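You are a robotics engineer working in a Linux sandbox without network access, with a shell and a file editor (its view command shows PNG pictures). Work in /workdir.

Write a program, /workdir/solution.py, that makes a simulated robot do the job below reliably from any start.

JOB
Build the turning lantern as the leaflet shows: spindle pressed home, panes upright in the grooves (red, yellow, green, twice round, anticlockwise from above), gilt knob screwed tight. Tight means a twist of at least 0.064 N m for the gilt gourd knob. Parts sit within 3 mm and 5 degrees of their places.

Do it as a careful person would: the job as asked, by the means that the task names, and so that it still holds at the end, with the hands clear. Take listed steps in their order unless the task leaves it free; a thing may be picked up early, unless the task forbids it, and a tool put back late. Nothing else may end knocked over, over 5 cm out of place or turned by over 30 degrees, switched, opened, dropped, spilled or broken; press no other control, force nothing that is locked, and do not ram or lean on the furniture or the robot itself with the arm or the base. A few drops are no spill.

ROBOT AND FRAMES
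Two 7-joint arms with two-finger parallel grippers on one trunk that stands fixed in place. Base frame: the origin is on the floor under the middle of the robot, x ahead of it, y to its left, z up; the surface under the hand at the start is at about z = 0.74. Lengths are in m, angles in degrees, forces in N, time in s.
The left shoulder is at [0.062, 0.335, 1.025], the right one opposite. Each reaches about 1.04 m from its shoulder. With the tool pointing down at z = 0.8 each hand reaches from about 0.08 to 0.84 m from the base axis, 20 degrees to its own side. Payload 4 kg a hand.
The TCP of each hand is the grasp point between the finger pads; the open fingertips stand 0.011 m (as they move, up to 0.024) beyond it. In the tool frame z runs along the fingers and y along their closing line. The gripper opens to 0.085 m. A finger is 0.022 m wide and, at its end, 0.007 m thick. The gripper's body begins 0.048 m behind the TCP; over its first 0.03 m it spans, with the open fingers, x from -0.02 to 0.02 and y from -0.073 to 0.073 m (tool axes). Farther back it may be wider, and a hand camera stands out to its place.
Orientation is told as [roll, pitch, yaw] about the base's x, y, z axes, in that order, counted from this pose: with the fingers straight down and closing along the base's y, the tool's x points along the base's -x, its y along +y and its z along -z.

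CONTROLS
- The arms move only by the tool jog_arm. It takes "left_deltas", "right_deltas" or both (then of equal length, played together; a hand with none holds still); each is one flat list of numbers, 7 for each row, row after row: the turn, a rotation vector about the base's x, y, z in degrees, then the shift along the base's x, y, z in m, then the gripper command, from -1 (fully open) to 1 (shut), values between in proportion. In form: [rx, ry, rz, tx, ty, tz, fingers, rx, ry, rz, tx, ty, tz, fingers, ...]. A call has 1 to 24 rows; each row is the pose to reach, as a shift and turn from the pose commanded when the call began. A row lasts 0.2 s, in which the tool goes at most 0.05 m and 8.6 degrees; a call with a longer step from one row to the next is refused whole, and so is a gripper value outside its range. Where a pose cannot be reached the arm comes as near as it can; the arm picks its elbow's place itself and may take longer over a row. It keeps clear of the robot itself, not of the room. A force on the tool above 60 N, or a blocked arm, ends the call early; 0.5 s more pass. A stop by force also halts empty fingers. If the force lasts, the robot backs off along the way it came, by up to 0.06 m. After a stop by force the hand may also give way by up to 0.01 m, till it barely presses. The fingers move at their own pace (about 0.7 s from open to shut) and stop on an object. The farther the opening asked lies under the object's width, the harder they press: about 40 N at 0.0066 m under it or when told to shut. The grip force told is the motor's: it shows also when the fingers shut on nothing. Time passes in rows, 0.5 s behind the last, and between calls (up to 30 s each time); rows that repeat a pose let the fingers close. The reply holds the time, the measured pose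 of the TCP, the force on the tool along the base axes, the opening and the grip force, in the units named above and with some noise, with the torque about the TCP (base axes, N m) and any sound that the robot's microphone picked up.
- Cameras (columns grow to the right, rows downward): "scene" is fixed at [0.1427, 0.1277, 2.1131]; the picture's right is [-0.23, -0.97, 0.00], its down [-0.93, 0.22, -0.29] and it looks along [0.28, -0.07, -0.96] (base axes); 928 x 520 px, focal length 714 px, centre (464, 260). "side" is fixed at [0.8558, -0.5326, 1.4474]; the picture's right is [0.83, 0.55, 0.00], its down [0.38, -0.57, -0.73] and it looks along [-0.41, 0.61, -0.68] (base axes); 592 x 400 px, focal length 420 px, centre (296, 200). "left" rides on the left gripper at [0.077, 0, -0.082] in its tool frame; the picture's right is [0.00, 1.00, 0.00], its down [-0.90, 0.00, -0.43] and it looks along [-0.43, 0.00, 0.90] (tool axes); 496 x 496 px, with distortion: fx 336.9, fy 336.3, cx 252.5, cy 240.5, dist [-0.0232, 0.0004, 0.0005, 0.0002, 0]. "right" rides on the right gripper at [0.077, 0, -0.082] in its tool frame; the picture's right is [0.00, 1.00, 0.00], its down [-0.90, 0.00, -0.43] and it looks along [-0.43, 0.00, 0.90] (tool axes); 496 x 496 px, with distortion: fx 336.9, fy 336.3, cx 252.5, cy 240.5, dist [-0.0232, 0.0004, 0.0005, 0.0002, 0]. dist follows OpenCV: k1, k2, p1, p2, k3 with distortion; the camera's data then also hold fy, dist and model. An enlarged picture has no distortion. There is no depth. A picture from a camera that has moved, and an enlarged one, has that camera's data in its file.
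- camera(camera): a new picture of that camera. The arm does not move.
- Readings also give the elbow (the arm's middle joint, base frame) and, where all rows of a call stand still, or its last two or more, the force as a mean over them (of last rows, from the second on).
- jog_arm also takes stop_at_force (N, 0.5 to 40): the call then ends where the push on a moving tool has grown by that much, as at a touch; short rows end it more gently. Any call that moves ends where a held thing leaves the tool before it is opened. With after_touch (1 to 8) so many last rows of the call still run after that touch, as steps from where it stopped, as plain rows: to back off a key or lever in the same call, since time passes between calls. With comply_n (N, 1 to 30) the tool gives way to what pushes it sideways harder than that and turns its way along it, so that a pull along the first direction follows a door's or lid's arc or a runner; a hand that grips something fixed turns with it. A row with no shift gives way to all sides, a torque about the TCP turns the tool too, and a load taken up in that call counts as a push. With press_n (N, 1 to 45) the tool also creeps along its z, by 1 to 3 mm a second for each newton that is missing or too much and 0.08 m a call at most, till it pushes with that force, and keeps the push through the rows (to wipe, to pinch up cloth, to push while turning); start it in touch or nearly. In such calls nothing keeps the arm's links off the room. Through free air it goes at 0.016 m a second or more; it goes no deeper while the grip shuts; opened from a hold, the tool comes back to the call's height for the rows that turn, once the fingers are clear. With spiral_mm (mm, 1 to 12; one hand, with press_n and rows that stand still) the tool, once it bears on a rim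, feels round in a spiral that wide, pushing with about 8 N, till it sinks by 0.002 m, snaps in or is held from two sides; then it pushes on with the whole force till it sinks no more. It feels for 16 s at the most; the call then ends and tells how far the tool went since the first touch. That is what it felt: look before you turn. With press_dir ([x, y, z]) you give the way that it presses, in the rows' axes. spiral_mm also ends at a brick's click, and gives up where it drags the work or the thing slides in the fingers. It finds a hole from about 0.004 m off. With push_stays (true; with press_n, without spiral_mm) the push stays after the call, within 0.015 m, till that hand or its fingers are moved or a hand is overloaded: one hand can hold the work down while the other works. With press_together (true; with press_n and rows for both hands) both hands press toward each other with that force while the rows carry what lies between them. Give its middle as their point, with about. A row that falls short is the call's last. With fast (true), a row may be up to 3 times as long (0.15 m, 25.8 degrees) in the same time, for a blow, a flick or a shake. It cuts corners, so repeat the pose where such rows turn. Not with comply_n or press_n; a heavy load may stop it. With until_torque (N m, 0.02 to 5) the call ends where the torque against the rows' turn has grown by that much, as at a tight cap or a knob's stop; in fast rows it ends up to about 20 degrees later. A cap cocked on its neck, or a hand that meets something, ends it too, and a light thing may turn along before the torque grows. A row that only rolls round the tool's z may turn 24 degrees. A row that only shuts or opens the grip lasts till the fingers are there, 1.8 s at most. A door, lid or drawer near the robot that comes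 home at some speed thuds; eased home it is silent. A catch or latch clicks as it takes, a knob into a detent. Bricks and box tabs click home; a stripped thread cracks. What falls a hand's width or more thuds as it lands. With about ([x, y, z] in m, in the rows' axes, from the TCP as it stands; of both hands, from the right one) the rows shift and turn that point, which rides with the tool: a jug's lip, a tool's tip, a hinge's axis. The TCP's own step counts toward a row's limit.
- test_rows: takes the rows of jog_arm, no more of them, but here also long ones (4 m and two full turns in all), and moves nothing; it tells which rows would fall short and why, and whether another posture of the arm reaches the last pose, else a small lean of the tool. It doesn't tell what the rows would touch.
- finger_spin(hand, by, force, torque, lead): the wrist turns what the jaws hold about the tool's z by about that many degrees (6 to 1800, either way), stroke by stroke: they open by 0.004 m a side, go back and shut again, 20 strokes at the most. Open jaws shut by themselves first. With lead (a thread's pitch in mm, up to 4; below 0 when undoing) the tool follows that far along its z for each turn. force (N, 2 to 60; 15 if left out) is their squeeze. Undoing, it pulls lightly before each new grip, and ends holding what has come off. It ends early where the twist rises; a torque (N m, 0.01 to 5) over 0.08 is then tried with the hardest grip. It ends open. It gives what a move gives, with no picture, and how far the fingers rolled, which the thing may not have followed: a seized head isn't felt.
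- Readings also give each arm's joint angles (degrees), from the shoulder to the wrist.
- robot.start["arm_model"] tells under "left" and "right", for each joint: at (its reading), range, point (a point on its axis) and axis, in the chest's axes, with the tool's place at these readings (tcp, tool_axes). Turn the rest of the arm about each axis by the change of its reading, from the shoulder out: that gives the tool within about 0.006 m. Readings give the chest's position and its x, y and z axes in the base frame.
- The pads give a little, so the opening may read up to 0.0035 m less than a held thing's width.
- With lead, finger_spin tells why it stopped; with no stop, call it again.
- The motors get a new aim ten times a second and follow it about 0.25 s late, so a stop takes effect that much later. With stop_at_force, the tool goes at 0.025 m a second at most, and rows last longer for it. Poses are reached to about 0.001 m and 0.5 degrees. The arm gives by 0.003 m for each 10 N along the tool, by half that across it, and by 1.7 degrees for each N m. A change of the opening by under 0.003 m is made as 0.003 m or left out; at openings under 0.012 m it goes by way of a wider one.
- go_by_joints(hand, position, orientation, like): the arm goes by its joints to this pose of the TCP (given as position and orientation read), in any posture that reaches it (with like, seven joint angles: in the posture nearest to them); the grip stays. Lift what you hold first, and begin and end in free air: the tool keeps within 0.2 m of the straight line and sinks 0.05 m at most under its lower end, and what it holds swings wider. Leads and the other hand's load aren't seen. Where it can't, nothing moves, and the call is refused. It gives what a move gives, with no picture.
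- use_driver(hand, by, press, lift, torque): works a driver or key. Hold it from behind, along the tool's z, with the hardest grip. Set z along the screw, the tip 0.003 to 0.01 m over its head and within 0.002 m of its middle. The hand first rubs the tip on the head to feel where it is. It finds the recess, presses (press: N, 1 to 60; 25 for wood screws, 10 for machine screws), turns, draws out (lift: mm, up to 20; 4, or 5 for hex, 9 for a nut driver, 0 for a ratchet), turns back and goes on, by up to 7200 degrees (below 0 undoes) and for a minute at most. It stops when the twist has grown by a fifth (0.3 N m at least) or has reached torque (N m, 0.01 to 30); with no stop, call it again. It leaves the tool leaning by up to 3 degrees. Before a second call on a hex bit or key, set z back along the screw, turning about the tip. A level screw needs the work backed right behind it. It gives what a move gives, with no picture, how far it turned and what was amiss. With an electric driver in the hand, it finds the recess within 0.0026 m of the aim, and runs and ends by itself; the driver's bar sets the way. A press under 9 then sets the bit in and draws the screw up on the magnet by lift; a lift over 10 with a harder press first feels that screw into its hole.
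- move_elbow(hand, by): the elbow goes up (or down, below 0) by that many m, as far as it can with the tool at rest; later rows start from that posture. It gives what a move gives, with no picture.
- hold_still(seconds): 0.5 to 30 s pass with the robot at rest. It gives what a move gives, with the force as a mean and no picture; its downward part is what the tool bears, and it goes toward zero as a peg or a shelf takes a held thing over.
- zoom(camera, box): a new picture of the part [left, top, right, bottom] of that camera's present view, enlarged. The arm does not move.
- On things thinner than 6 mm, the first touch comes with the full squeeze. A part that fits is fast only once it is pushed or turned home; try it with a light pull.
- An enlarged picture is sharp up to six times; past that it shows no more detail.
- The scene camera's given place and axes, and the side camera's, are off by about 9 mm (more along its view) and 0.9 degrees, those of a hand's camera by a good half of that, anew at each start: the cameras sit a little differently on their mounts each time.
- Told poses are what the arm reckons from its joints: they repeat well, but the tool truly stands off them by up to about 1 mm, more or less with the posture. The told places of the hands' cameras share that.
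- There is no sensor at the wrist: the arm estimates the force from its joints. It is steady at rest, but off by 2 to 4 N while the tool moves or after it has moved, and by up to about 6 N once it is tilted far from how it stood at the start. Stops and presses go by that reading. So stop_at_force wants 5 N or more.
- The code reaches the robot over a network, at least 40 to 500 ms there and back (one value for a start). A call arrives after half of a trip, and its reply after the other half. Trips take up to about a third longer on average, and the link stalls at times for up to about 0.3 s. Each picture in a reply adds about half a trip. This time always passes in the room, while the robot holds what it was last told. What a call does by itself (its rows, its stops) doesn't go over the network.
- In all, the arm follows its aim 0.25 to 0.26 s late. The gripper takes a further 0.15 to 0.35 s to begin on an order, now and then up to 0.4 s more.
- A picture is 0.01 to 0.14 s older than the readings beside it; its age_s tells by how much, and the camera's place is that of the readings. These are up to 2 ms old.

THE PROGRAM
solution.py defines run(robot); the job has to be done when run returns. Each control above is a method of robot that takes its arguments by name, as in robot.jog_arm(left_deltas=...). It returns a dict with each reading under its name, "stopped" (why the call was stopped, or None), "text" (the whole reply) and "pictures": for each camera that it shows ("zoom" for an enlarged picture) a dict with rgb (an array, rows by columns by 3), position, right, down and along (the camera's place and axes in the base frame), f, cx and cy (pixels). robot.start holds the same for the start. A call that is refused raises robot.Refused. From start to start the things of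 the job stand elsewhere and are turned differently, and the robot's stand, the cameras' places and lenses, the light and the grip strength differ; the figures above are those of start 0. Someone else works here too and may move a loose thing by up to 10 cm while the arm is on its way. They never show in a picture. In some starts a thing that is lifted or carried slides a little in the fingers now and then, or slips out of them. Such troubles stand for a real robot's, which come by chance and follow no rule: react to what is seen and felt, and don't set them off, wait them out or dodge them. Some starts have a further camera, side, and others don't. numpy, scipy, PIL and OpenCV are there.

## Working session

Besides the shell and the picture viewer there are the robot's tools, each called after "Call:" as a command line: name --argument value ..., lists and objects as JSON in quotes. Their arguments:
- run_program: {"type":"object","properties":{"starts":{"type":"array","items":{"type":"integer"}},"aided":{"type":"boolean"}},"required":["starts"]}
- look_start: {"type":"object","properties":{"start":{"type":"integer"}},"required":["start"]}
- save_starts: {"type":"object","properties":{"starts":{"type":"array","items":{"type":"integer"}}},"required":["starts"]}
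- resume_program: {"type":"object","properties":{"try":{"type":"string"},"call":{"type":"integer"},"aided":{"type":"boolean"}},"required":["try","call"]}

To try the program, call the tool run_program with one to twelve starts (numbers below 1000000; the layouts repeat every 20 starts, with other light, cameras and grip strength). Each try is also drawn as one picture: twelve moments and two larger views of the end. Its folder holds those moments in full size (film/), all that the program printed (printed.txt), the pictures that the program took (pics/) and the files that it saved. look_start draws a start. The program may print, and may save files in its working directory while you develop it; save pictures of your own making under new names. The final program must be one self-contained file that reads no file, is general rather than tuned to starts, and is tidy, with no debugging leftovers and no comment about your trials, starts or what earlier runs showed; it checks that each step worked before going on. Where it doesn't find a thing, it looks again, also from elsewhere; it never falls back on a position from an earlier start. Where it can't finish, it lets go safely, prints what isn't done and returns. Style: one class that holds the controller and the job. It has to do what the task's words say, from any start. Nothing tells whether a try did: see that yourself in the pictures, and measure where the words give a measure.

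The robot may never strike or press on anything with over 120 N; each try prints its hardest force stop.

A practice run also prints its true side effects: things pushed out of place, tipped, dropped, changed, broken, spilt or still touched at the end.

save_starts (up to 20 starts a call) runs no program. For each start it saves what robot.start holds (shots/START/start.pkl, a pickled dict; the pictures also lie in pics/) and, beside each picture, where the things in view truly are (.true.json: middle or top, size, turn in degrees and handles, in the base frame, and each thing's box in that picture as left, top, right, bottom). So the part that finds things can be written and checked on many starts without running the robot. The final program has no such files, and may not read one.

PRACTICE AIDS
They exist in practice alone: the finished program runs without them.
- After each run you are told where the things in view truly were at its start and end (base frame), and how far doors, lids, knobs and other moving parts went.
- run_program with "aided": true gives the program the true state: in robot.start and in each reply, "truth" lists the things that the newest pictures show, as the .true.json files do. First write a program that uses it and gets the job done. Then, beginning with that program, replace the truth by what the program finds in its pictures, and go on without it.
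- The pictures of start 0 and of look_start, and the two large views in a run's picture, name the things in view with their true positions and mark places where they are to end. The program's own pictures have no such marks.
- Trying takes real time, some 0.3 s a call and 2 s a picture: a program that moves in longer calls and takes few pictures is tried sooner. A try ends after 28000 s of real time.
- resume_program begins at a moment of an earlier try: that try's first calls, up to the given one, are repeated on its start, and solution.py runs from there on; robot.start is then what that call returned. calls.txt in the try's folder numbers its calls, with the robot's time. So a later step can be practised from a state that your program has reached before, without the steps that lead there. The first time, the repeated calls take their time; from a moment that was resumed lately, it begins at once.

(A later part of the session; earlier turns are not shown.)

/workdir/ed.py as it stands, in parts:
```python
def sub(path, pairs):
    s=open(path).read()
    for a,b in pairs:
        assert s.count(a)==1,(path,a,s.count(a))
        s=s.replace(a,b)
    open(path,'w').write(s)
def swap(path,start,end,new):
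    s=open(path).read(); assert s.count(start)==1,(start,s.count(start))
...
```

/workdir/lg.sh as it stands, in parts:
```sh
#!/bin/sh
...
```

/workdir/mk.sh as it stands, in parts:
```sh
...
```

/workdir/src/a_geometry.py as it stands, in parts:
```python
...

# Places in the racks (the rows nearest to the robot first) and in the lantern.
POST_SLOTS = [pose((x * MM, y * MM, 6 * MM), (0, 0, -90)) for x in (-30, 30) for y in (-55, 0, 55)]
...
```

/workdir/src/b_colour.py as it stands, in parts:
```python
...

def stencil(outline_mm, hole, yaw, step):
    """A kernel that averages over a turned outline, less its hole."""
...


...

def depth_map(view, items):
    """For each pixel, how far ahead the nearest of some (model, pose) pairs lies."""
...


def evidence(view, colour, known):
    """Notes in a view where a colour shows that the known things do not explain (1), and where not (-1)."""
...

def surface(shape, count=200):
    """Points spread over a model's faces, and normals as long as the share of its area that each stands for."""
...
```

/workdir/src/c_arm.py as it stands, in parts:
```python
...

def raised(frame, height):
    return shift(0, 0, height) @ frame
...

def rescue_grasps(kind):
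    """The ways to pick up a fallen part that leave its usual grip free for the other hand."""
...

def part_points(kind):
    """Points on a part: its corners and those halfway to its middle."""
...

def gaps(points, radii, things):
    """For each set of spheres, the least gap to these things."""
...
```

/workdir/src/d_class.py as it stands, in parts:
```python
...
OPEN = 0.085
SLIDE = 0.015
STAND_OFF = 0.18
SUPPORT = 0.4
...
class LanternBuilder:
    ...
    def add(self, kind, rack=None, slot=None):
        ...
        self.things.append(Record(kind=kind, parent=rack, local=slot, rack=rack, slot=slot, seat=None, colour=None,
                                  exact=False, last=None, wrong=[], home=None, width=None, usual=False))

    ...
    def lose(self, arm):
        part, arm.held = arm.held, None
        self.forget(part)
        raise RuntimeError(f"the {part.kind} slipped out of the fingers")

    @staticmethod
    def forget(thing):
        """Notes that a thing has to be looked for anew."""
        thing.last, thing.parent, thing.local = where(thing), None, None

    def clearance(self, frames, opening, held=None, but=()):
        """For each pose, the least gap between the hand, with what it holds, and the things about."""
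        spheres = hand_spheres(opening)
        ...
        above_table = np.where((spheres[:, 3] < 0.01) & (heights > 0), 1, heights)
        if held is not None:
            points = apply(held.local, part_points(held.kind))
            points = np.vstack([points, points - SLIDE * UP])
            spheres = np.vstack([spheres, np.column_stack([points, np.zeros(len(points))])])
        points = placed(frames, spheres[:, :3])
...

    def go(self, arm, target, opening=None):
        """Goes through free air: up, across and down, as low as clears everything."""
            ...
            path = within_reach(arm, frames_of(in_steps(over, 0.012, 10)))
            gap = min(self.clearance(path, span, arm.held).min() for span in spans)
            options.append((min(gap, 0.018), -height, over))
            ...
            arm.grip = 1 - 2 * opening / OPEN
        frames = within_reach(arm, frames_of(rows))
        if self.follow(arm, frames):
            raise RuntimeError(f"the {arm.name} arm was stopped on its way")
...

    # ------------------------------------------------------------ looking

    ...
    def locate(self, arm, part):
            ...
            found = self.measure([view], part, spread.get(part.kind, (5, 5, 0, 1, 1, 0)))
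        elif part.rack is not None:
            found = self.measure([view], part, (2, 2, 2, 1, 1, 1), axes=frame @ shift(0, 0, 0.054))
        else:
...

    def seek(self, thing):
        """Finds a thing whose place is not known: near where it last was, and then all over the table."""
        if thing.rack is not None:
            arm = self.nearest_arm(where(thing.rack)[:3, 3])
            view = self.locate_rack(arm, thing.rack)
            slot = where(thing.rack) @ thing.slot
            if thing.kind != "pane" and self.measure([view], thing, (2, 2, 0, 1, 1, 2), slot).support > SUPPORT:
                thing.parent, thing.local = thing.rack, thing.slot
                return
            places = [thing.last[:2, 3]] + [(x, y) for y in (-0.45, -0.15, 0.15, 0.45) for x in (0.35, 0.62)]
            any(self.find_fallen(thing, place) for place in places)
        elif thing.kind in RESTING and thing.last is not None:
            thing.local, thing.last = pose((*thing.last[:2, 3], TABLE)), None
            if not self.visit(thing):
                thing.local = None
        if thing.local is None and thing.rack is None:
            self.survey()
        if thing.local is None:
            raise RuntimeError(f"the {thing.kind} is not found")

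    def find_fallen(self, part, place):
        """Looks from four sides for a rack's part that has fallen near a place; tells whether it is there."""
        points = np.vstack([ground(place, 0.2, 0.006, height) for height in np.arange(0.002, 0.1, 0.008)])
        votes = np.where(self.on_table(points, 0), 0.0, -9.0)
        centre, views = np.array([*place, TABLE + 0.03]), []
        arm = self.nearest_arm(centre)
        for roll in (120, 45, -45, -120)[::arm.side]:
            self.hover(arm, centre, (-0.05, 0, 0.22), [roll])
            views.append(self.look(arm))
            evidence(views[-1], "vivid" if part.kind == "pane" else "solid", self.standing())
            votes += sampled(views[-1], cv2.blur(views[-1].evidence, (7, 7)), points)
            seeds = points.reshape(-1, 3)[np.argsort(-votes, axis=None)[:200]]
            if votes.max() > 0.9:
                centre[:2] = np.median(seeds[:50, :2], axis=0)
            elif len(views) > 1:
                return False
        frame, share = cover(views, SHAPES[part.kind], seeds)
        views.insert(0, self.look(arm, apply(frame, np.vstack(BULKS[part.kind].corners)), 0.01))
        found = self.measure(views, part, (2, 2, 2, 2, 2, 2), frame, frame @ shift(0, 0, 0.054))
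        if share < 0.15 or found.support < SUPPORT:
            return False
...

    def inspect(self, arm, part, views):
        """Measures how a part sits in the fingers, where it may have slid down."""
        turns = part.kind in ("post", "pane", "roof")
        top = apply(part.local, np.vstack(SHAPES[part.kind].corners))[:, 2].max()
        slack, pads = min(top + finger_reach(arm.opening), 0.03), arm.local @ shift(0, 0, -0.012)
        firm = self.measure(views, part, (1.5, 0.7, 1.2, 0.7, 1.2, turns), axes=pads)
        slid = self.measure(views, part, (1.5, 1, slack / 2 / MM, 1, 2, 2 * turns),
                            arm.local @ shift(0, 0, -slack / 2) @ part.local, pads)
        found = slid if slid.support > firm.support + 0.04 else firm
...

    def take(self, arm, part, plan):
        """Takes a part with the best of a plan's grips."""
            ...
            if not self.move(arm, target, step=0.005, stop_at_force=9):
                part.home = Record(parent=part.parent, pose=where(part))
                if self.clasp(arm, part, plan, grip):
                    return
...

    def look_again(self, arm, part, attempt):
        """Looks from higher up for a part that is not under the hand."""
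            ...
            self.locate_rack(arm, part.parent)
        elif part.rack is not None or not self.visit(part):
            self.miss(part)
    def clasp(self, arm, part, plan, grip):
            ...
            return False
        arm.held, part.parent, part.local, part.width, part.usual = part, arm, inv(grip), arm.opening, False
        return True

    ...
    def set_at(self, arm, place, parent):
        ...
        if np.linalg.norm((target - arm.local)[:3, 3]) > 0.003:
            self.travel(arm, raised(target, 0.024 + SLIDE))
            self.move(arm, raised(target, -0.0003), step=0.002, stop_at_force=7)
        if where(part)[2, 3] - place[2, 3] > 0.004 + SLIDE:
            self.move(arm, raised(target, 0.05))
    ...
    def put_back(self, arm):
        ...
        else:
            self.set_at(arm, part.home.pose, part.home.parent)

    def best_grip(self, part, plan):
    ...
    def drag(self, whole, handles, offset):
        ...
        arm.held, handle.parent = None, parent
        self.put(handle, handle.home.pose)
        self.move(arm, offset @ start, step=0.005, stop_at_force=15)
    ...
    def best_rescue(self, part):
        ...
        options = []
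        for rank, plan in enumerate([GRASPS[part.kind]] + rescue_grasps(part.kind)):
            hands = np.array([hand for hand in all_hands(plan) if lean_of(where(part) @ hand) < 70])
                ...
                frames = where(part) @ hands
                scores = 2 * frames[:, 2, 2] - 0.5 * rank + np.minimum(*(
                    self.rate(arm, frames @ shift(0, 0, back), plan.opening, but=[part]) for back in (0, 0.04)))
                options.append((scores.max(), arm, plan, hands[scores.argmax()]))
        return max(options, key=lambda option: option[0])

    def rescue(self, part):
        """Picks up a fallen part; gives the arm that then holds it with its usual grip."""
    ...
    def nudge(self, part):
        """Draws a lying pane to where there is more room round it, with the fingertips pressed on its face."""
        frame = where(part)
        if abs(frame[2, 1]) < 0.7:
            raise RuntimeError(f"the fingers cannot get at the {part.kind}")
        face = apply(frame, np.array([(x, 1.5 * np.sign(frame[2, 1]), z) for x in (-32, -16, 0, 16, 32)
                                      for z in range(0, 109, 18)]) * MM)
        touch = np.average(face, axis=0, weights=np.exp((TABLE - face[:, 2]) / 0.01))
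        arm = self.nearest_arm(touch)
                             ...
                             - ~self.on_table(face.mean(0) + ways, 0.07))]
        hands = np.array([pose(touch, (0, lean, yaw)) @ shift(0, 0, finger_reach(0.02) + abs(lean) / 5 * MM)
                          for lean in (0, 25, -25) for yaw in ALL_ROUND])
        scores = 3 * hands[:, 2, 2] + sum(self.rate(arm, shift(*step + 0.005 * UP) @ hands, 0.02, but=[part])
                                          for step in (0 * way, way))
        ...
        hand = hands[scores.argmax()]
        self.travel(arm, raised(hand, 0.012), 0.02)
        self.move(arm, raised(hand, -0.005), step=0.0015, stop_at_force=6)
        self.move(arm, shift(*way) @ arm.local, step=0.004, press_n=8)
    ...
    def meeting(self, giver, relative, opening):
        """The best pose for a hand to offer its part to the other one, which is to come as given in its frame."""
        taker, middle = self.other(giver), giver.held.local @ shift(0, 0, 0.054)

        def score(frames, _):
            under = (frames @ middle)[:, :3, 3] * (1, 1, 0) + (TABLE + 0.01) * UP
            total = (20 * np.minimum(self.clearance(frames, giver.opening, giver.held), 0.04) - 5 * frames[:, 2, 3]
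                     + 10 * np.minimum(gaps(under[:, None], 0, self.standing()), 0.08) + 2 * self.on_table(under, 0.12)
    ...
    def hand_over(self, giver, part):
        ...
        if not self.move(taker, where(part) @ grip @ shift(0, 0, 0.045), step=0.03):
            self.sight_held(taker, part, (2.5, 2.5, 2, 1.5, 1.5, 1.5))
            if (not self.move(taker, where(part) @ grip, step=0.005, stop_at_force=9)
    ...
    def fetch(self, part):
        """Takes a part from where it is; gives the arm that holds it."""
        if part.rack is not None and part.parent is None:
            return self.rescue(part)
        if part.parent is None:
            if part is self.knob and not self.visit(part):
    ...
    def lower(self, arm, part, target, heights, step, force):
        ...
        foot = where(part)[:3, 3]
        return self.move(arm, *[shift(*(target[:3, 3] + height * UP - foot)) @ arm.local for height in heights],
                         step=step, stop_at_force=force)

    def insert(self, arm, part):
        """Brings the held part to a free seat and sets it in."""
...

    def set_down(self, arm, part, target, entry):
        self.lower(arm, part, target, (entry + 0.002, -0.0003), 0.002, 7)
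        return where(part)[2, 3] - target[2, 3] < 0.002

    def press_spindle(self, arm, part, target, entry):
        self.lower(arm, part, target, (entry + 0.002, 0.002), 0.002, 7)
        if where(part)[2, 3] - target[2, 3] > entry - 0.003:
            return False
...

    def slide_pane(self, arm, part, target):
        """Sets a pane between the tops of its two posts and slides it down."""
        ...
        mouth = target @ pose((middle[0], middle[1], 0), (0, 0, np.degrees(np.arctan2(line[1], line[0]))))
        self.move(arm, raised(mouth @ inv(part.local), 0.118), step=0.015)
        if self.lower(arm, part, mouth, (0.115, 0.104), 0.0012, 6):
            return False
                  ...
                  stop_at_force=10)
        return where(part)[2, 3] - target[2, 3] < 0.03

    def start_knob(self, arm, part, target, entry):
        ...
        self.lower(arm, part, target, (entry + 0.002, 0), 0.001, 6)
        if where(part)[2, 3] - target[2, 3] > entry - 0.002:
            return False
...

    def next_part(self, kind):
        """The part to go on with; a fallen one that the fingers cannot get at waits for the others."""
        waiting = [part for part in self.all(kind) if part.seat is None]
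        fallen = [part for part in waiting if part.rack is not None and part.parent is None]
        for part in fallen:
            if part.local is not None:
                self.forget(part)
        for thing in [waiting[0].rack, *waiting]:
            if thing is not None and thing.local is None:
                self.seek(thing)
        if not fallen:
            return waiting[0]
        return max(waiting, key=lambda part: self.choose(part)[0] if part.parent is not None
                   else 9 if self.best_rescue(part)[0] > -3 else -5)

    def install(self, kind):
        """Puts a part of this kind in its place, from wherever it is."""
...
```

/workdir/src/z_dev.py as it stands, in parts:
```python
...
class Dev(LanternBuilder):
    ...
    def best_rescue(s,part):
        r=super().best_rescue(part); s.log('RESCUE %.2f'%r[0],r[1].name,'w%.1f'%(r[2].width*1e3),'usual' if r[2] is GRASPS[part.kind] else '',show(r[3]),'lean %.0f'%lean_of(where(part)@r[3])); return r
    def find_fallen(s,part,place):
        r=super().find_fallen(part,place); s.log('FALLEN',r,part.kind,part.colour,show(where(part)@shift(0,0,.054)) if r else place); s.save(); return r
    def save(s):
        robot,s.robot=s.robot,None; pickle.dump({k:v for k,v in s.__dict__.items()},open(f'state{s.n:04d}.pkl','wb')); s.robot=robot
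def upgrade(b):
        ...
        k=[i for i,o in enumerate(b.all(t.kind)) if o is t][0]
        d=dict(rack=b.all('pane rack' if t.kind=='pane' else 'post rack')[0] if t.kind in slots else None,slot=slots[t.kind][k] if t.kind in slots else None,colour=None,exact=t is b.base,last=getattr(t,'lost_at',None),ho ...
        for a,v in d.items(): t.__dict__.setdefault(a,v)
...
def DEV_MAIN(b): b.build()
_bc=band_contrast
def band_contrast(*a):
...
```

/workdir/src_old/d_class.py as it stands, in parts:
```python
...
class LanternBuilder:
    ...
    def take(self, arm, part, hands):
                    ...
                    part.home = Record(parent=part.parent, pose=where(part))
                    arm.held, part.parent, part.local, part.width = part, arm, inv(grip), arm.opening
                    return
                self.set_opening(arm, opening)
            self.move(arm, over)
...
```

```bash
cd /workdir && python3 - <<'EOF'
import glob,re,collections
base={'tea light':-32.7,'spindle':-54.3,'post':-126,'pane':-106,'wheel':-64,'roof':-53,'knob':-26}
for d in sorted(glob.glob('runs/019_*')+glob.glob('runs/020_*')+glob.glob('runs/025_*')):
    L=open(d+'/printed.txt',errors='ignore').read().split('\n'); out=[]; H=[]
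    for l in L:
        m=re.search(r'^ *(\d+).*fit#\d+ (.*?) HELD \[(\S+) (\S+) (\S+)\|.*sup (\S+)',l)
        if m: H.append((int(m[1]),m[2],float(m[5]),float(m[6])))
        m=re.search(r'TROUBLE the (.*?) slipped',l)
        if m: out.append('OUT:'+m[1])
    by=collections.OrderedDict()
    for n,k,z,s in H:
        if (n,k) not in by or s>by[n,k][1]+.04: by[n,k]=(z,s)
    for (n,k),(z,s) in by.items():
        if abs(z-base[k])>3: out.append(f'{k}@{n}:{z-base[k]:.0f}')
    print(d[5:],len(by),out)
EOF
```

```text
019_start21 20 ['pane@295:-12', 'pane@299:-13']
019_start22 19 []
019_start23 19 []
019_start24 16 ['OUT:pane']
019_start25 11 ['OUT:pane']
019_start26 19 []
020_start27 26 ['pane@235:-3', 'pane@243:-4', 'pane@250:-4', 'pane@264:-4', 'pane@272:-4', 'pane@280:-14']
020_start28 24 ['OUT:pane', 'pane@230:6', 'pane@238:6', 'pane@246:6', 'pane@254:6', 'pane@269:6', 'pane@277:7', 'pane@285:7', 'pane@293:7', 'pane@308:7', 'pane@316:8', 'pane@324:8', 'pane@332:8']
020_start29 19 []
020_start30 19 ['OUT:tea light', 'OUT:pane', 'OUT:roof', 'tea light@91:-4', 'knob@393:3']
020_start31 3 ['OUT:knob']
020_start32 18 []
020_start33 19 []
020_start34 20 ['OUT:roof', 'tea light@47:-5']
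020_start35 19 []
020_start36 19 []
020_start37 18 ['OUT:pane']
020_start38 19 []
025_start40 4 ['spindle@87:-29']
025_start41 21 ['post@215:-21', 'post@218:-21', 'pane@263:-7', 'pane@279:-13', 'pane@283:-12']
025_start42 20 ['OUT:pane']
025_start43 19 []
025_start44 19 []
025_start45 19 []
025_start46 19 []
025_start47 20 []
025_start48 19 []
025_start49 19 []
025_start50 20 ['pane@243:-8']
025_start52 19 []
```

```bash
cd /workdir && for d in runs/019_* runs/020_* runs/023_* runs/025_*; do grep -a -B4 'slipped out' $d/printed.txt | grep -a ' jog ' | cut -c1-175 | sed "s|^|$(basename $d | cut -c1-3,10-) |;s/  */ /g;s/F \[.*j7 [-0-9]*//"; done
```

```text
01924 292 636.7 jog r 2 [602.9 -259.8 849.9|-0.2 0.2 -76.5] w2.8  
01924 293 638.5 jog r 5 [602.5 -260.0 874.3|-0.2 0.2 -76.5] w2.8  
01924 294 640.6 jog r 22 [598.1 -245.2 1030.8|-0.1 0.1 -80.2] w0.0  STOP row 6 (right hand): the held thing left the tool;
01925 233 475.7 jog r 2 [622.8 -273.4 883.1|0.1 0.1 101.8] w22.0  
01925 234 477.9 jog r 8 {'stop_at_force': 9} [622.6 -274.4 849.4|0.1 0.1 101.3] w22.0  
01925 235 479.4 jog r 2 [622.6 -274.4 849.5|0.1 0.1 101.3] w2.9  
01925 236 481.0 jog r 5 [622.9 -274.0 875.7|0.0 0.1 101.3] w0.0  
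02028 343 721.0 jog r 5 [433.6 -309.9 1009.6|-0.1 -0.1 98.0] w85.3  
02030 39 118.1 jog l 8 {'stop_at_force': 9} [457.3 -15.9 772.5|0.0 -0.1 -150.1] w52.3  
02030 40 120.5 jog l 2 [457.0 -16.7 773.2|-0.0 0.2 -149.7] w34.3  
02030 41 122.3 jog l 5 [457.2 -16.4 797.2|-0.0 0.2 -149.7] w34.3  
02030 42 123.7 jog l 10 [479.5 -9.6 834.7|-0.1 0.1 -146.7] w28.1  STOP row 3 (left hand): the held thing left the tool; 
02030 286 627.5 jog r 8 {'stop_at_force': 9} [642.4 -285.1 850.0|0.3 0.0 86.3] w22.1  
02030 287 629.4 jog r 2 [642.4 -285.2 850.1|0.3 0.0 86.3] w2.9  
02030 288 631.2 jog r 5 [642.1 -285.5 873.6|0.3 0.0 86.3] w2.9  
02030 289 632.8 jog r 16 [641.9 -285.7 1010.7|0.2 0.0 86.3] w0.0  STOP row 4 (right hand): the held thing left the tool;
02030 345 752.8 jog l 2 [465.7 420.5 823.9|0.0 0.1 -114.8] w42.0  
02030 346 755.2 jog l 8 {'stop_at_force': 9} [464.9 421.2 793.7|0.0 0.1 -114.8] w42.0  
02030 347 757.3 jog l 2 [464.8 421.2 793.7|0.0 0.1 -114.8] w25.7  
02030 348 759.1 jog l 5 [465.2 421.3 817.5|0.0 0.1 -114.8] w14.4  STOP row 5 (left hand): the held thing left the tool; 
02031 84 184.7 jog l 2 [434.0 87.3 769.8|0.0 -30.0 -178.7] w27.9 F [-1.7, -0.5, -0.7] [7, 63, -35, 76, 15, 74, -41] 
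02031 85 186.4 jog l 5 [434.1 86.9 793.4|0.0 -29.9 -178.7] w27.9 F [-2.1, 0.3, -2.0] [7, 60, -35, 76, 14, 77, -41] 
02031 86 190.1 jog l 22 [583.7 222.4 883.7|32.8 13.6 136.8] w19.0 F [-2.0, -0.6, -1.0] [-30, 65, -61, 68, 18, 76, 30] STOP row 13 (left hand): the held thing left the tool;
02034 319 629.0 jog l 2 [403.7 418.2 793.6|0.1 0.3 -104.2] w25.6  
02034 320 630.6 jog l 5 [404.1 417.6 817.4|0.1 0.2 -104.1] w25.6  
02034 321 632.1 jog l 18 [403.4 418.3 983.7|0.0 0.3 -104.1] w17.2  STOP row 5 (left hand): the held thing left the tool; 
02037 299 598.7 jog r 8 {'stop_at_force': 9} [531.3 -367.8 849.6|-0.3 0.1 -88.2] w21.9  
02037 300 600.4 jog r 2 [531.4 -367.9 849.8|-0.3 0.1 -88.2] w2.7  
02037 301 602.0 jog r 5 [531.8 -368.2 873.6|-0.3 0.1 -88.2] w2.7  
02037 302 603.4 jog r 17 [531.6 -369.0 1010.5|-0.2 0.1 -88.2] w0.0  STOP row 4 (right hand): the held thing left the tool;
02330 310 678.9 jog r 22 [447.9 -283.5 1100.0|0.7 -8.9 130.5] w0.0  STOP row 6 (right hand): the held thing left the tool;
02330 311 680.1 jog l 2 [384.1 386.1 1020.1|-36.0 -47.9 -44.4] w22.3 F [-0.9, -2.0, 1.7] [-39, 30, 9, 101, -40, 98, -58] 
02542 213 419.8 jog r 2 [541.4 -248.8 882.2|-0.3 0.1 85.1] w22.4  
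02542 214 422.0 jog r 8 {'stop_at_force': 9} [542.3 -249.2 849.8|0.1 0.2 85.1] w22.4  
02542 215 423.4 jog r 2 [542.3 -249.2 849.9|0.1 0.2 85.1] w2.6  
02542 216 425.0 jog r 5 [542.5 -248.8 875.7|0.0 0.2 85.1] w0.0  
```

```bash
cd /workdir && ./lg.sh 025_start41 208 222 150; ls runs/025_start41/pics | head -5; grep -a -n 'post rack \[' runs/025_start41/printed.txt | cut -c1-80 | head -4
```

```text
 208  473.2   jog l 2  [711.5 294.1 921.0|-0.1 -0.2 9.6] w30.5 F [-1.8, 0.8, 0.2] j3 -31 j7 156 
 209  476.2   jog l 11 {'stop_at_force': 9} [710.8 293.7 871.7|0.1 0.2 10.0] w30.5 F [-1.0, 0.7, 0.6] j3 -30 j7 154 
 210  478.3   jog l 2  [710.9 293.6 872.1|0.1 0.2 10.0] w14.7 F [-1.2, 0.6, 0.5] j3 -30 j7 154 
 211  480.1   jog l 5  [710.9 293.1 896.7|0.1 0.2 10.0] w14.7 F [-1.5, 1.0, -1.0] j3 -30 j7 155 
 212  485.4   jog l 22  [590.3 57.3 947.0|0.1 -0.2 148.3] w14.7 F [-1.2, 2.0, -0.3] j3 -3 j7 3 
 213  487.2   jog l 5  [585.3 43.7 922.7|0.2 0.4 155.4] w14.7 F [-0.8, -0.2, 8.6] j3 -1 j7 -4 
 214  487.2   fit#92 base [553.9 -22.6 740.0|0.0 0.0 95.3] step [-0.4, -0.0, -0.0, -0.0, -0.0, -0.1] sup 0.76 n500 t0.4
 215  487.2   fit#93 post HELD [1.8 -2.5 -125.6|0.3 -0.3 -90.1] step [1.2, 0.2, 0.6, -0.3, -0.3, -0.1] sup 0.61 n944 t0.3
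 215  487.2   fit#94 post HELD [3.7 -2.5 -146.7|1.7 -0.2 -90.4] step [-0.2, 0.0, -5.6, -0.2, -1.7, -0.4] sup 0.79 n976 t0.3
 216  490.4   jog l 2  [583.0 44.6 932.0|-0.1 1.4 155.5] w14.7 F [-1.7, 0.4, -1.3] j3 -1 j7 -4 
 217  490.4   fit#95 base [553.6 -22.3 740.0|0.0 0.0 95.4] step [0.3, 0.3, -0.0, 0.0, -0.0, 0.1] sup 0.76 n500 t0.4
 218  490.4   fit#96 post HELD [3.7 -2.5 -146.7|1.7 -0.2 -90.3] step [0.1, -0.0, -0.0, 0.0, 0.0, 0.0] sup 0.81 n1000 t0.3
 218  490.4   fit#97 post HELD [3.7 -2.5 -146.8|1.7 -0.2 -90.3] step [0.1, -0.0, 11.2, 0.0, 0.0, 0.0] sup 0.81 n1000 t0.3
 219  493.7   jog l 2  [583.2 44.8 928.6|0.4 1.5 156.0] w14.7 F [-1.4, 0.5, 0.1] j3 -1 j7 -5 
 220  497.5   jog l 15 {'stop_at_force': 7} [584.3 44.9 902.7|0.4 1.6 156.0] w14.7 F [-1.8, 0.6, 0.9] j3 -1 j7 -5 
 221  499.3   jog l 2  [584.3 44.9 902.7|0.4 1.6 156.0] w26.5 F [-1.9, 0.6, 0.1] j3 -1 j7 -5 
 222  500.7   jog l 2  [583.2 45.2 948.4|0.4 1.6 156.0] w26.5 F [-2.0, 0.3, -0.2] j3 -1 j7 -5 
000_left.json
000_left.png
000_right.json
000_right.png
000_scene.json
3:   5   23.7 SURVEY leaflet [850.0 30.0 740.0|0.0 0.0 4.0]; base [646.0 -56.0 7
40:  32   94.2 SURVEY leaflet [855.0 45.0 740.0|0.0 0.0 4.0]; base [650.5 -43.3 
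106:  85  203.7   fit#40 post rack [691.3 232.7 740.0|0.0 0.0 9.9] step [-4.1, -
107:  85  203.7   fit#41 post rack [691.3 232.7 740.0|0.0 0.0 9.9] step [-2.9, -
```

```bash
cd /workdir && cat > e1.py <<'EOF'
from ed import *
sub(C,[('''def gaps(points, radii, things):''','''def slack(arm):
    """How far the part that a hand holds could slide down before it is out of the fingers."""
    return apply(arm.held.local, np.vstack(SHAPES[arm.held.kind].corners))[:, 2].max() + finger_reach(arm.opening)


def gaps(points, radii, things):''')])
sub(D,[('SLIDE = 0.015\n',''),
('''    def clearance(self, frames, opening, held=None, but=()):
        """For each pose, the least gap between the hand, with what it holds, and the things about."""''',
'''    def clearance(self, frames, opening, holder=None, but=()):
        """For each pose, the least gap between a hand, with what it holds, and the things about."""'''),
('''        if held is not None:
            points = apply(held.local, part_points(held.kind))
            points = np.vstack([points, points - SLIDE * UP])
''','''        if holder is not None and holder.held is not None:
            points = apply(holder.held.local, part_points(holder.held.kind))
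            points = np.vstack([points, points - max(slack(holder) - 0.015, 0) * UP])
'''),
('self.clearance(path, span, arm.held)','self.clearance(path, span, arm)'),
('self.clearance(frames, giver.opening, giver.held)','self.clearance(frames, giver.opening, giver)'),
('''        frames = within_reach(arm, frames_of(rows))
        if self.follow''','''        rows[:, :2] = within_reach(arm, frames_of(rows))[:, :2, 3]
        frames = frames_of(in_steps([start, *rows], 0.047, 8))
        if self.follow'''),
('''        top = apply(part.local, np.vstack(SHAPES[part.kind].corners))[:, 2].max()
        slack, pads = min(top + finger_reach(arm.opening), 0.03), arm.local @ shift(0, 0, -0.012)
''','''        half, pads = slack(arm) / 2, arm.local @ shift(0, 0, -0.012)
'''),
('''(1.5, 1, slack / 2 / MM, 1, 2, 2 * turns),
                            arm.local @ shift(0, 0, -slack / 2) @ part.local, pads)''','''(1.5, 1, half / MM, 1, 2, 2 * turns),
                            arm.local @ shift(0, 0, -half) @ part.local, pads)'''),
('raised(target, 0.024 + SLIDE))','raised(target, 0.02 + slack(arm)))'),
('> 0.004 + SLIDE:','> 0.004 + slack(arm) / 2:'),
('''        return self.move(arm, *[shift(*(target[:3, 3] + height * UP - foot)) @ arm.local for height in heights],
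                         step=step, stop_at_force=force)
''','''        heights = np.minimum(heights, over(part, target))
        return self.move(arm, *[shift(*(target[:3, 3] + height * UP - foot)) @ arm.local for height in heights],
                         step=step, stop_at_force=force)
'''),
])
swap(D,'    def insert(self, arm, part):','    def set_down(','''    def bring_over(self, arm, part, seat):
        """Holds a part over its seat, sinking gently as it may have slid; gives the pose that it is to take."""
        hover, entry = np.array(HOVER[part.kind]) * MM
        for _ in range(3):
            stand = raised(where(self.base) @ seat @ inv(part.local), hover)
            self.travel(arm, raised(stand, max(slack(arm) + entry + 0.002 - hover, 0)))
            self.move(arm, within_reach(arm, stand[None])[0], step=0.0025, stop_at_force=7)
            target = self.sight(arm, part, seat)
            if posture(arm, (target @ inv(part.local))[None])[0][0] > REACH + 0.004:
                raise RuntimeError("the lantern is out of reach")
            offset = inv(raised(target, hover)) @ where(part)
            if apart(where(part), target) < 0.003 and over(part, target) < entry - 0.003:
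                break
            if np.linalg.norm(offset[:3, 3]) < 0.01 and np.linalg.norm(turn_of(offset)) < 4:
                break
        return target

    def insert(self, arm, part):
        """Brings the held part to a free seat and sets it in."""
        entry = HOVER[part.kind][1] * MM
        _, number, turn = self.best_seat(arm, part, inv(part.local))
        finish = {"spindle": self.press_spindle, "pane": self.slide_pane, "knob": self.start_knob}
        for _ in range(4):
            target = self.bring_over(arm, part, SEATS[part.kind][number] @ spin(turn))
            if part.kind != "pane":
                self.move(arm, raised(target @ inv(part.local), min(entry + 0.005, over(part, target))), step=0.015)
            if finish.get(part.kind, self.set_down)(arm, part, target, entry):
                part.seat = number
                self.release(arm, self.base)
                return
            self.move(arm, raised(arm.local, max(entry + 0.01 - over(part, target), 0.005)), step=0.015)
        raise RuntimeError(f"the {part.kind} does not go in")

''')
sub(D,[('def slide_pane(self, arm, part, target):','def slide_pane(self, arm, part, target, entry):'),
('raised(mouth @ inv(part.local), 0.118)','raised(mouth @ inv(part.local), entry + 0.006)'),
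('(0.115, 0.104), 0.0012','(entry + 0.003, entry - 0.008), 0.0012'),
('return where(part)[2, 3] - target[2, 3] < 0.002','return over(part, target) < 0.002'),
('if where(part)[2, 3] - target[2, 3] > entry - 0.003:','if over(part, target) > entry - 0.003:'),
('return where(part)[2, 3] - target[2, 3] < 0.03','return over(part, target) < 0.03'),
('if where(part)[2, 3] - target[2, 3] > entry - 0.002:','if over(part, target) > entry - 0.002:'),
('if where(part)[2, 3] - place[2, 3] > 0.004','if over(part, place) > 0.004'),
])
sub(C,[('''def raised(frame, height):''','''def over(thing, frame):
    """How far a thing is above a pose."""
    return where(thing)[2, 3] - frame[2, 3]


def raised(frame, height):''')])
s=open(D).read()
import re
a=s.index('    def go(self'); b=s.index('    # ------------------------------------------------------------ looking')
s=s[:a]+re.sub(r'\bover\b','above',s[a:b])+s[b:]
a=s.index('    def take(self'); b=s.index('    def look_again')
s=s[:a]+re.sub(r'\bover\b','above',s[a:b])+s[b:]
open(D,'w').write(s)
EOF
python3 e1.py && ./mk.sh && grep -n '\bover\b' src/*.py | grep -v 'over(' | grep -v '"""' ; python3 - <<'EOF'
import cv2,glob
fs=sorted(glob.glob('/workdir/runs/025_start41/fit04[0-2]a.jpg')); print(fs)
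print(sorted(glob.glob('/workdir/runs/025_start41/pics/08[4-9]*')))
EOF
```

```text
2017 solution.py
src/d_class.py:8:# How high over its seat a part is held for a look, and how high it may first touch (mm).
src/d_class.py:751:        raise RuntimeError(f"the {part.kind} was not handed over")
['/workdir/runs/025_start41/fit040a.jpg', '/workdir/runs/025_start41/fit041a.jpg', '/workdir/runs/025_start41/fit042a.jpg']
['/workdir/runs/025_start41/pics/086_zoom.json', '/workdir/runs/025_start41/pics/086_zoom.png', '/workdir/runs/025_start41/pics/088_zoom.json', '/workdir/runs/025_start41/pics/088_zoom.png']
```

```bash
cd /workdir && python3 mont.py /tmp/m.png 3 0.8 runs/025_start41/pics/086_zoom.png $(ls runs/025_start41/pics/21[3-5]_zoom.png | head -1) $(ls runs/025_start41/pics/09[3-5]_zoom.png | tail -1); grep -a 'INSTALL' runs/025_start43/printed.txt | tr '\n' ';'; cat ld.py
```

```text
  32   84.1 INSTALL tea light;  46  117.9 INSTALL tea light;  60  140.2 INSTALL tea light;  75  166.7 INSTALL spindle; 101  221.6 INSTALL wheel; 116  250.7 INSTALL post; 131  280.9 INSTALL post; 145  307.8 INSTALL post; 160  336.6 INSTALL post; 175  364.9 INSTALL post; 190  393.4 INSTALL post; 205  424.3 INSTALL pane; 224  462.9 INSTALL pane; 240  493.5 INSTALL pane; 257  526.5 INSTALL pane; 274  562.0 INSTALL pane; 290  593.1 INSTALL pane; 306  625.4 INSTALL roof; 321  657.8 INSTALL knob;import pickle,sys,importlib.util,numpy as np
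spec=importlib.util.spec_from_file_location('solution','/workdir/solution.py'); S=importlib.util.module_from_spec(spec); sys.modules['solution']=S; spec.loader.exec_module(S)
globals().update({k:v for k,v in S.__dict__.items() if not k.startswith('__')})
def load(f):
    b=Dev.__new__(Dev); b.__dict__.update(pickle.load(open(f,'rb'))); return b
np.set_printoptions(precision=3,suppress=True,linewidth=170)
import json,glob,cv2
def pv(run,name,arm,opening=0.04):
    d=glob.glob(f'runs/{run}*')[0]; j=json.load(open(f'{d}/pics/{name}_zoom.json'))
    fr=pose(j['position']); fr[:3,:3]=Rotation.from_matrix(np.transpose([j[k] for k in('right','down','along')])).as_matrix()
    hand=fr@inv(CAMERA)
    v=Record(rgb=cv2.imread(f'{d}/pics/{name}_zoom.png')[...,::-1].copy(),frame=hand@arm.mount,f=j['f'],hand=hand,cache={},centre=np.array([j['cx'],j['cy']]),covers=[(fingers(opening),hand)])
    v.tint=table_tint(v,arm.tint); return v
def fitrec(d,n):
    """the saved inputs of fit n of run folder d"""
    r=pickle.load(open(f'{d}/fit{n:03d}.pkl','rb'))
    for v in r.views:
        v.rgb=picsum(d)[v.rgb]; v.rgb=cv2.imread(v.rgb)[...,::-1].copy(); v.cache={}; v.covers=[(fingers(v.opening),v.hand)]
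    r.others=[(SHAPES[k],p) for k,p in r.others]
    return r
_ps={}
def picsum(d):
    if d not in _ps: _ps[d]={int(cv2.imread(f).sum(dtype=np.int64)):f for f in glob.glob(f'{d}/pics/*zoom.png')}
    return _ps[d]
def tune(make,p,steps,cases,rounds=3):
    """coordinate search over model parameters; cases: (views,guess,spread,axes,others)"""
    def score(p):
        sh=make(p); return np.mean([refine(v,sh,g,np.array(s,float)*(MM,MM,MM,1,1,1),g if a is None else a,o,np.zeros(6)).support for v,g,s,a,o in cases])
    best=score(p); print('start',round(best,3))
    for r in range(rounds):
        for k in steps:
            for d in (1,-1,2,-2):
                q=dict(p); q[k]=round(p[k]+d*steps[k]/2**r,3); sc=score(q)
                if sc>best+1e-3: best,p=sc,q
        print(round(best,3),p)
    return p
def views_of(f):
    V=pickle.load(open(f,'rb'))
    for v in V: v.cache={}; v.covers=[(fingers(v.opening),v.hand)]
    return V
def rectify(v,frame,k=4):
    x,z=np.meshgrid(np.arange(-36,36,1/k),np.arange(112,-4,-1/k))
    return sampled(v,v.rgb,apply(frame,np.dstack([x,0*x,z])*MM))[...,::-1]ls: cannot access 'runs/025_start41/pics/21[3-5]_zoom.png': No such file or directory
```

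View /tmp/m.png

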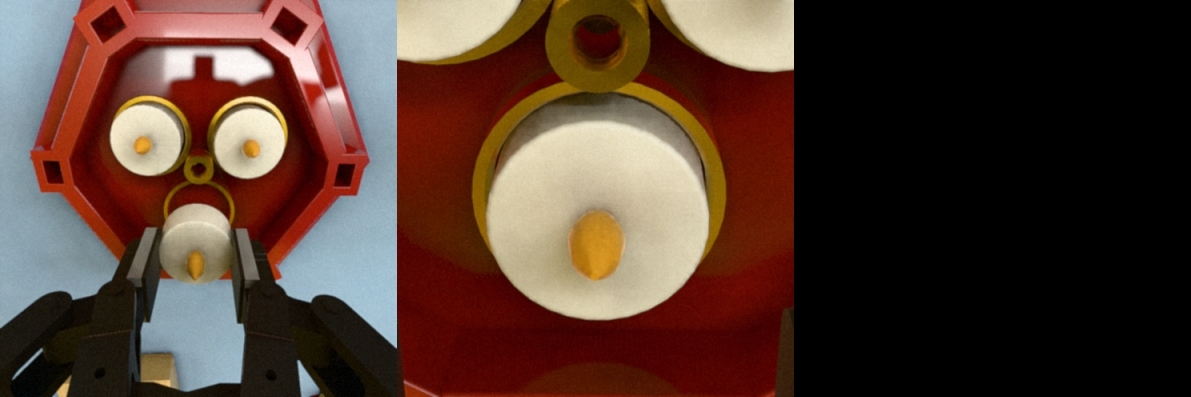

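```bash
cd /workdir && python3 - <<'EOF'
from ld import *
d='runs/025_start41'
ims=[fitrec(d,n).views[0].rgb[...,::-1] for n in (40,94)]+[fitrec(d,42).views[0].rgb[...,::-1]]
cv2.imwrite('/tmp/m.png',np.hstack(ims))
EOF
```

```text
(no output)
```

View /tmp/m.png

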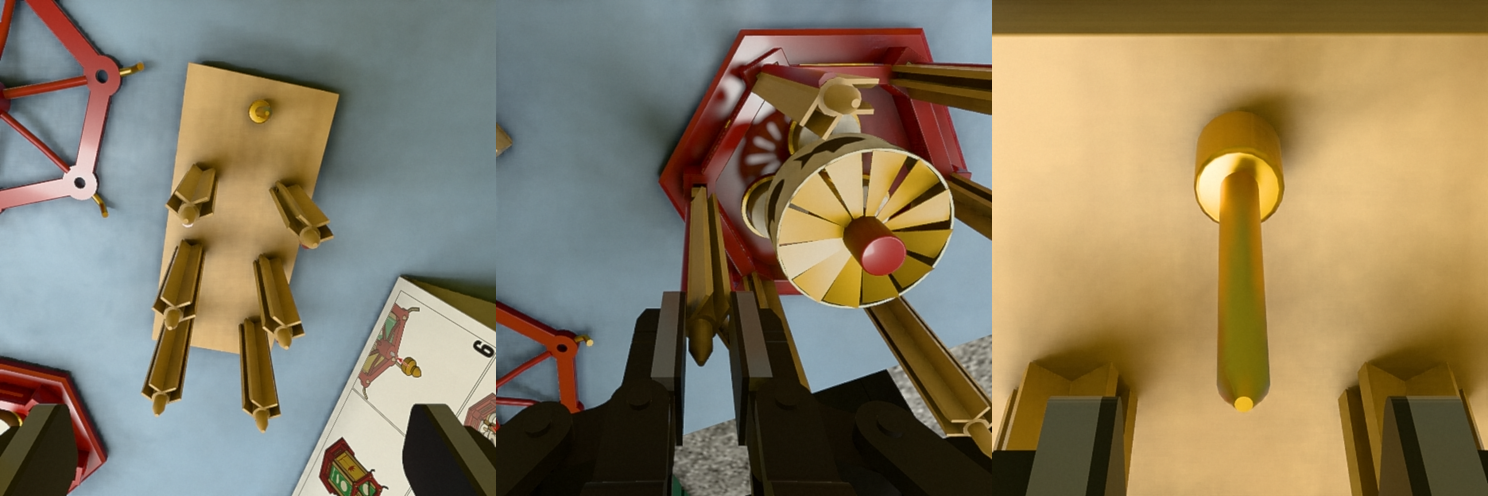

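```bash
cd /workdir && cat > e1.py <<'EOF'
from ed import *
# ---- geometry
sub(A,[('''# Places in the racks''','''MIDDLES = {kind: shift(0, 0, np.vstack(shape.corners)[:, 2].max() / 2) for kind, shape in BULKS.items()}

# Places in the racks''')])
# ---- colour
swap(B,'def evidence(view','def surface(','''def evidence(view, kind, known):
    """Notes in a view where a part's colour shows that the known things do not explain (1), and where not (-1)."""
    colour, unlike = TELLTALES[kind]
    found = cv2.morphologyEx((colour_map(view, colour) > 0.5).astype(np.uint8), cv2.MORPH_CLOSE, np.ones((5, 5)))
    if kind == "pane":
        cv2.drawContours(found, cv2.findContours(found, cv2.RETR_EXTERNAL, cv2.CHAIN_APPROX_SIMPLE)[0], -1, 1, -1)
    found = cv2.morphologyEx(found, cv2.MORPH_OPEN, np.ones((3, 3)))
    alike = [(BULKS[thing.kind], where(thing)) for thing in known if thing.kind not in unlike]
    explained = cv2.dilate((depth_map(view, alike) < 9).astype(np.float32), np.ones((7, 7)))
    view.depth = depth_map(view, [(SHAPES[thing.kind], where(thing)) for thing in known])
    view.evidence = (2 * found - 1.0 - found * explained).astype(np.float32) * colour_map(view, "seen")


''')
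sub(B,[('''def depth_map(view''','''def bead_redness(views, frame, others):
    """How red the views are where they show the bead of a post with this pose; below 0 if they are not."""
    points = apply(frame, lathe([(3.05, z) for z in range(26, 125, 4)], 8, (3.7, 0)) * MM)
    total = 0.0
    for view in views:
        seen = np.ones(len(points), bool)
        for shape, place in [(SHAPES["post"], frame), *others, *view.covers]:
            seen &= ~hidden(points, view.frame[:3, 3], shape, place)
        total += (seen * sampled(view, colour_map(view, "red") - 0.3 * colour_map(view, "seen"), points[None])).mean()
    return total


def depth_map(view'''),
('''def stencil(''','''# For the search after a fall: the colour that gives a part away, and the things that do not have it.
RACKS = ("post rack", "pane rack")
TELLTALES = {"tea light": ("white", ("base", "roof")), "pane": ("vivid", RACKS), "roof": ("red", RACKS),
             **{kind: ("warm", ("base", "roof")) for kind in ("spindle", "wheel", "post", "knob")}}


def stencil('''),
('''}


# For the search after''','''}

# For the search after''')])
# ---- arm
swap(C,'def rescue_grasps(kind):','def part_points(','''def across(width, turns, heights, angles, aside=0.0, depth=-4.5):
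    """Grips across a part's axis, at some heights on it and with the hand at some angles to it."""
    return grasp(depth, width, width + 13, turns, [pose((0, aside * MM, z * MM), (0, angle, 0)) @ spin(yaw)
                                                   for z in heights for angle in angles for yaw in (0, 180)])


def rescue_grasps(kind):
    """The ways to pick up a fallen part that leave its usual grip free for the other hand, with their costs."""
    plans = []
    if kind == "pane":
        edges = [(10, z, angle) for z in (20, 37, 54) for angle in range(60, 136, 15)]
        edges += [(x, 22, angle) for x in (-14, 0, 14) for angle in range(135, 181, 15)]
        plans.append((0.5, grasp(0, 3, 18, [0, 180], [pose((x * MM, 0, z * MM), (0, angle, 0)) @ spin(yaw)
                                                      for x, z, angle in edges for yaw in (0, 180)])))
        for cost, depth, rolls in ((1, -6, [0]), (1.5, -2.2, [0]), (2, -6.5, [8, -8])):
            hands = [pose((0, 0, z * MM), (-90, 0, 0)) @ spin(yaw) @ pose(rpy=(roll, 0, 0))
                     for z in (22, 38, 54) for yaw in (90, -90) for roll in rolls]
            plans.append((cost, grasp(depth, 63.6, 75, [0, 180], hands)))
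    elif kind == "post":
        for turn in ALL_ROUND:
            section = apply(spin(-turn), np.vstack(post_pieces()))
            low, high = section.min(0), section.max(0)
            plans.append((0.5, across(high[1] - low[1] - 1, [turn], (32, 50, 68), (70, 90, 110, 130),
                                      (low[1] + high[1]) / 2, low[0] + 3)))
    elif kind in ("spindle", "tea light", "knob"):
        width, height = {"spindle": (14, 10), "tea light": (36, 7), "knob": (27.8, 9)}[kind]
        plans.append((0.5, across(width, ALL_ROUND, [height], range(75, 181, 15))))
    usual, least = GRASPS[kind], 0.015 if kind == "pane" else 0.004
    return [(0, usual)] + [(cost, narrowed(plan, [hand for hand in all_hands(plan) if least < max(
        hand_gap(inv(hand) @ other, usual.opening, plan.opening) for other in all_hands(usual))]))
        for cost, plan in plans]


''')
# ---- class
sub(D,[('exact=False, last=None,','exact=False, fallen=False, last=None,'),
('thing.last, thing.parent, thing.local = where(thing), None, None','thing.last, thing.parent, thing.local, thing.fallen = where(thing), None, None, False'),
('''        elif part.rack is not None:
            found = self.measure([view], part, (2, 2, 2, 1, 1, 1), axes=frame @ shift(0, 0, 0.054))''',
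'''        elif part.fallen:
            found = self.measure([view], part, (2, 2, 2, 1, 1, 1), axes=frame @ MIDDLES[part.kind])'''),
('elif part.rack is not None or not self.visit(part):','elif part.parent is not None or part.fallen or not self.visit(part):'),
('''        arm.held, part.parent, part.local, part.width, part.usual = part, arm, inv(grip), arm.opening, False
''','''        arm.held, part.parent, part.local, part.width = part, arm, inv(grip), arm.opening
        part.usual = part.fallen = False
'''),
('''            self.set_at(arm, part.home.pose, part.home.parent)
''','''            self.set_at(arm, part.home.pose, None)
            self.forget(part)
'''),
('''                part.home = Record(parent=part.parent, pose=where(part))
''','''                part.home = where(part)
'''),
('part.home.pose, None','part.home, None'),
('handle.home.pose','handle.home'),
('''        for rank, plan in enumerate([GRASPS[part.kind]] + rescue_grasps(part.kind)):''','''        for cost, plan in rescue_grasps(part.kind):'''),
('- 0.5 * rank +','- cost +'),
('''        return max(options, key=lambda option: option[0])

    def rescue(''','''        return max(options, key=lambda option: option[0], default=(-20, None, None, None))

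    def rescue('''),
('giver.held.local @ shift(0, 0, 0.054)','giver.held.local @ MIDDLES[giver.held.kind]'),
('(2.5, 2.5, 2, 1.5, 1.5, 1.5))','(2.5, 2.5, 2, 1.5, 1.5, 15 if part.kind == "post" else 1.5))'),
('''        if part.rack is not None and part.parent is None:
            return self.rescue(part)
''','''        if part.fallen:
            return self.rescue(part)
'''),
('''            self.forget(part)
            self.seek(part)
        raise RuntimeError(f"the fingers cannot get at the {part.kind}")
''','''            self.forget(part)
            self.seek(part)
            if not part.fallen:
                return self.fetch(part)
        raise RuntimeError(f"the fingers cannot get at the {part.kind}")
'''),
('''        """Draws a lying pane to where there is more room round it, with the fingertips pressed on its face."""
        frame = where(part)
        if abs(frame[2, 1]) < 0.7:
            raise RuntimeError(f"the fingers cannot get at the {part.kind}")
        face = apply(frame, np.array([(x, 1.5 * np.sign(frame[2, 1]), z) for x in (-32, -16, 0, 16, 32)
                                      for z in range(0, 109, 18)]) * MM)
''','''        """Draws a fallen part to where there is more room round it, with the fingertips pressed on it."""
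        points, faces = surface(SHAPES[part.kind])
        face = apply(where(part), points[unit(faces) @ where(part)[2, :3] > 0.6])
        if not len(face):
            raise RuntimeError(f"the fingers cannot get at the {part.kind}")
        opening = 0.02 if part.kind == "pane" else 0.0
'''),
('finger_reach(0.02) + abs(lean)','finger_reach(opening) + abs(lean)'),
('@ hands, 0.02, but=[part])','@ hands, opening, but=[part])'),
('''        self.travel(arm, raised(hand, 0.012), 0.02)
''','''        self.travel(arm, raised(hand, 0.016), opening)
'''),
])
swap(D,'    def seek(self, thing):','    def inspect(','''    def seek(self, thing):
        """Finds a thing whose place is not known: near where it last was, and then all over the table."""
        if thing.kind in STEPS and thing.last is not None:
            if self.find_resting(thing) or self.find_fallen(thing, thing.last[:2, 3]):
                return
        if thing.rack is None:
            self.survey()
        places = [(x, y) for y in (-0.45, -0.15, 0.15, 0.45) for x in (0.35, 0.62) if thing.kind in STEPS]
        if thing.local is None and not any(self.find_fallen(thing, place) for place in places):
            raise RuntimeError(f"the {thing.kind} is not found")

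    def find_resting(self, part):
        """Looks for a lost part in its slot, or on the table near where it last was; tells whether it is there."""
        if part.rack is None:
            part.local = pose((*part.last[:2, 3], TABLE))
            if not self.visit(part):
                part.local = None
        else:
            view = self.locate_rack(self.nearest_arm(where(part.rack)[:3, 3]), part.rack)
            if self.measure([view], part, (1, 1, 0, 1, 1, 1), where(part.rack) @ part.slot).support > SUPPORT + 0.1:
                part.parent, part.local = part.rack, part.slot
        return part.local is not None

    def find_fallen(self, part, place):
        """Looks from four sides for a part that has fallen near a place, and may lie anyhow; tells whether it is there."""
        points = np.vstack([ground(place, 0.2, 0.006, height) for height in np.arange(0.002, 0.17, 0.008)])
        votes = np.where(self.on_table(points, 0), TABLE - points[..., 2], -9.0)
        centre, views = np.array([*place, TABLE + 0.03]), []
        arm = self.nearest_arm(centre)
        for roll in (120, 45, -45, -120)[::arm.side]:
            self.hover(arm, centre, (-0.05, 0, 0.22), [roll])
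            views.append(self.look(arm))
            evidence(views[-1], part.kind, self.standing())
            votes += sampled(views[-1], cv2.blur(views[-1].evidence, (7, 7)), points)
            seeds = points.reshape(-1, 3)[np.argsort(-votes, axis=None)[:200]]
            if votes.max() > 0.7:
                centre[:2] = np.median(seeds[:50, :2], axis=0)
            elif len(views) > 1:
                return False
        frame, share = cover(views, SHAPES[part.kind], seeds)
        if share > 0.15:
            views.insert(0, self.look(arm, apply(frame, np.vstack(BULKS[part.kind].corners)), 0.01))
            found = self.identify(views, part, frame)
            if found.support > SUPPORT:
                part.local, part.fallen = found.pose, True
        return part.fallen

    def identify(self, views, part, frame):
        """The best fit of a part among the poses that look much like one: end for end, and a post rolled over."""
        middle = MIDDLES[part.kind]
        others = [(SHAPES[thing.kind], where(thing)) for thing in self.standing()]
        marks = {"pane": band_contrast, "post": bead_redness}.get(part.kind, lambda *_: 0)
        rolls, spread = (range(0, 360, 30), (3, 3, 8, 2, 2, 15)) if part.kind == "post" else ([0], (2, 2, 5, 3, 3, 3))
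        guesses = [frame @ middle @ pose(rpy=(0, flip, 0)) @ spin(roll) for flip in (0, 180) for roll in rolls]
        return max((self.measure(views, part, spread, guess @ inv(middle), guess) for guess in guesses),
                   key=lambda found: found.support + marks(views, found.pose, others))

''')
swap(D,'    def next_part(self, kind):','    def install(','''    def next_part(self, kind):
        """The part to go on with; a fallen one that the fingers cannot get at waits for the others."""
        waiting = [part for part in self.all(kind) if part.seat is None]
        for thing in [waiting[0].rack] * (waiting[0].rack is not None) + waiting:
            if thing.fallen:
                self.forget(thing)
            if thing.local is None:
                self.seek(thing)
        if not any(part.fallen for part in waiting):
            return waiting[0]
        return max(waiting, key=lambda part: self.choose(part)[0] if not part.fallen
                   else 9 if self.best_rescue(part)[0] > -3 else -5)

''')
sub(Z,[('exact=t is b.base,','exact=t is b.base,fallen=False,'),
("r=super().best_rescue(part); s.log(","r=super().best_rescue(part)\n        if r[1] is None: s.log('RESCUE none'); return r\n        s.log("),
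("show(where(part)@shift(0,0,.054))","show(where(part)@MIDDLES[part.kind])"),
('''    def save(s):''','''    def identify(s,views,part,frame):
        s.log('COVER',show(frame@MIDDLES[part.kind])); return super().identify(views,part,frame)
    def save(s):'''),
('''_bc=band_contrast''','''_br=bead_redness
def bead_redness(*a):
    r=_br(*a); print('bead %.2f'%r); return r
_cv=cover
def cover(views,shape,seeds):
    r=_cv(views,shape,seeds); print('share %.2f'%r[1]); _cv.n=getattr(_cv,'n',0)+1
    pickle.dump([Record(**{k:x for k,x in v.__dict__.items() if k not in('cache','covers')}) for v in views],open(f'views{_cv.n}.pkl','wb'))
    cv2.imwrite(f'cover{_cv.n}.jpg',np.vstack([np.hstack([draw(v,[(shape,r[0],[])]) for v in views]),np.hstack([np.dstack([(v.evidence*127+128).astype(np.uint8)]*3) for v in views])]))
    return r
_bc=band_contrast''')])
EOF
python3 e1.py && ./mk.sh && python3 - <<'EOF'
from ld import *
import time
for k in STEPS:
    t=time.time(); P=rescue_grasps(k); print(k,round(time.time()-t,2),[(len(all_hands(p)),round(p.width*1e3,1)) for c,p in P][:14])
EOF
```

```text
2083 solution.py
tea light 0.63 [(24, 36.0), (384, 36.0)]
spindle 0.61 [(24, 6.0), (384, 14.0)]
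wheel 0.0 [(24, 19.0)]
post 0.11 [(2, 14.7), (22, np.float64(22.9)), (22, np.float64(22.1)), (23, np.float64(19.7)), (24, np.float64(18.3)), (24, np.float64(17.4)), (24, np.float64(16.7)), (24, np.float64(15.3)), (24, np.float64(16.7)), (24, np.float64(17.4)), (24, np.float64(18.3)), (23, np.float64(19.7)), (22, np.float64(22.1)), (22, np.float64(22.9))]
pane 0.03 [(2, 3.0), (116, 3.0), (12, 63.6), (12, 63.6), (24, 63.6)]
roof 0.0 [(6, 25.0)]
knob 0.61 [(24, 27.8), (384, 27.8)]
```

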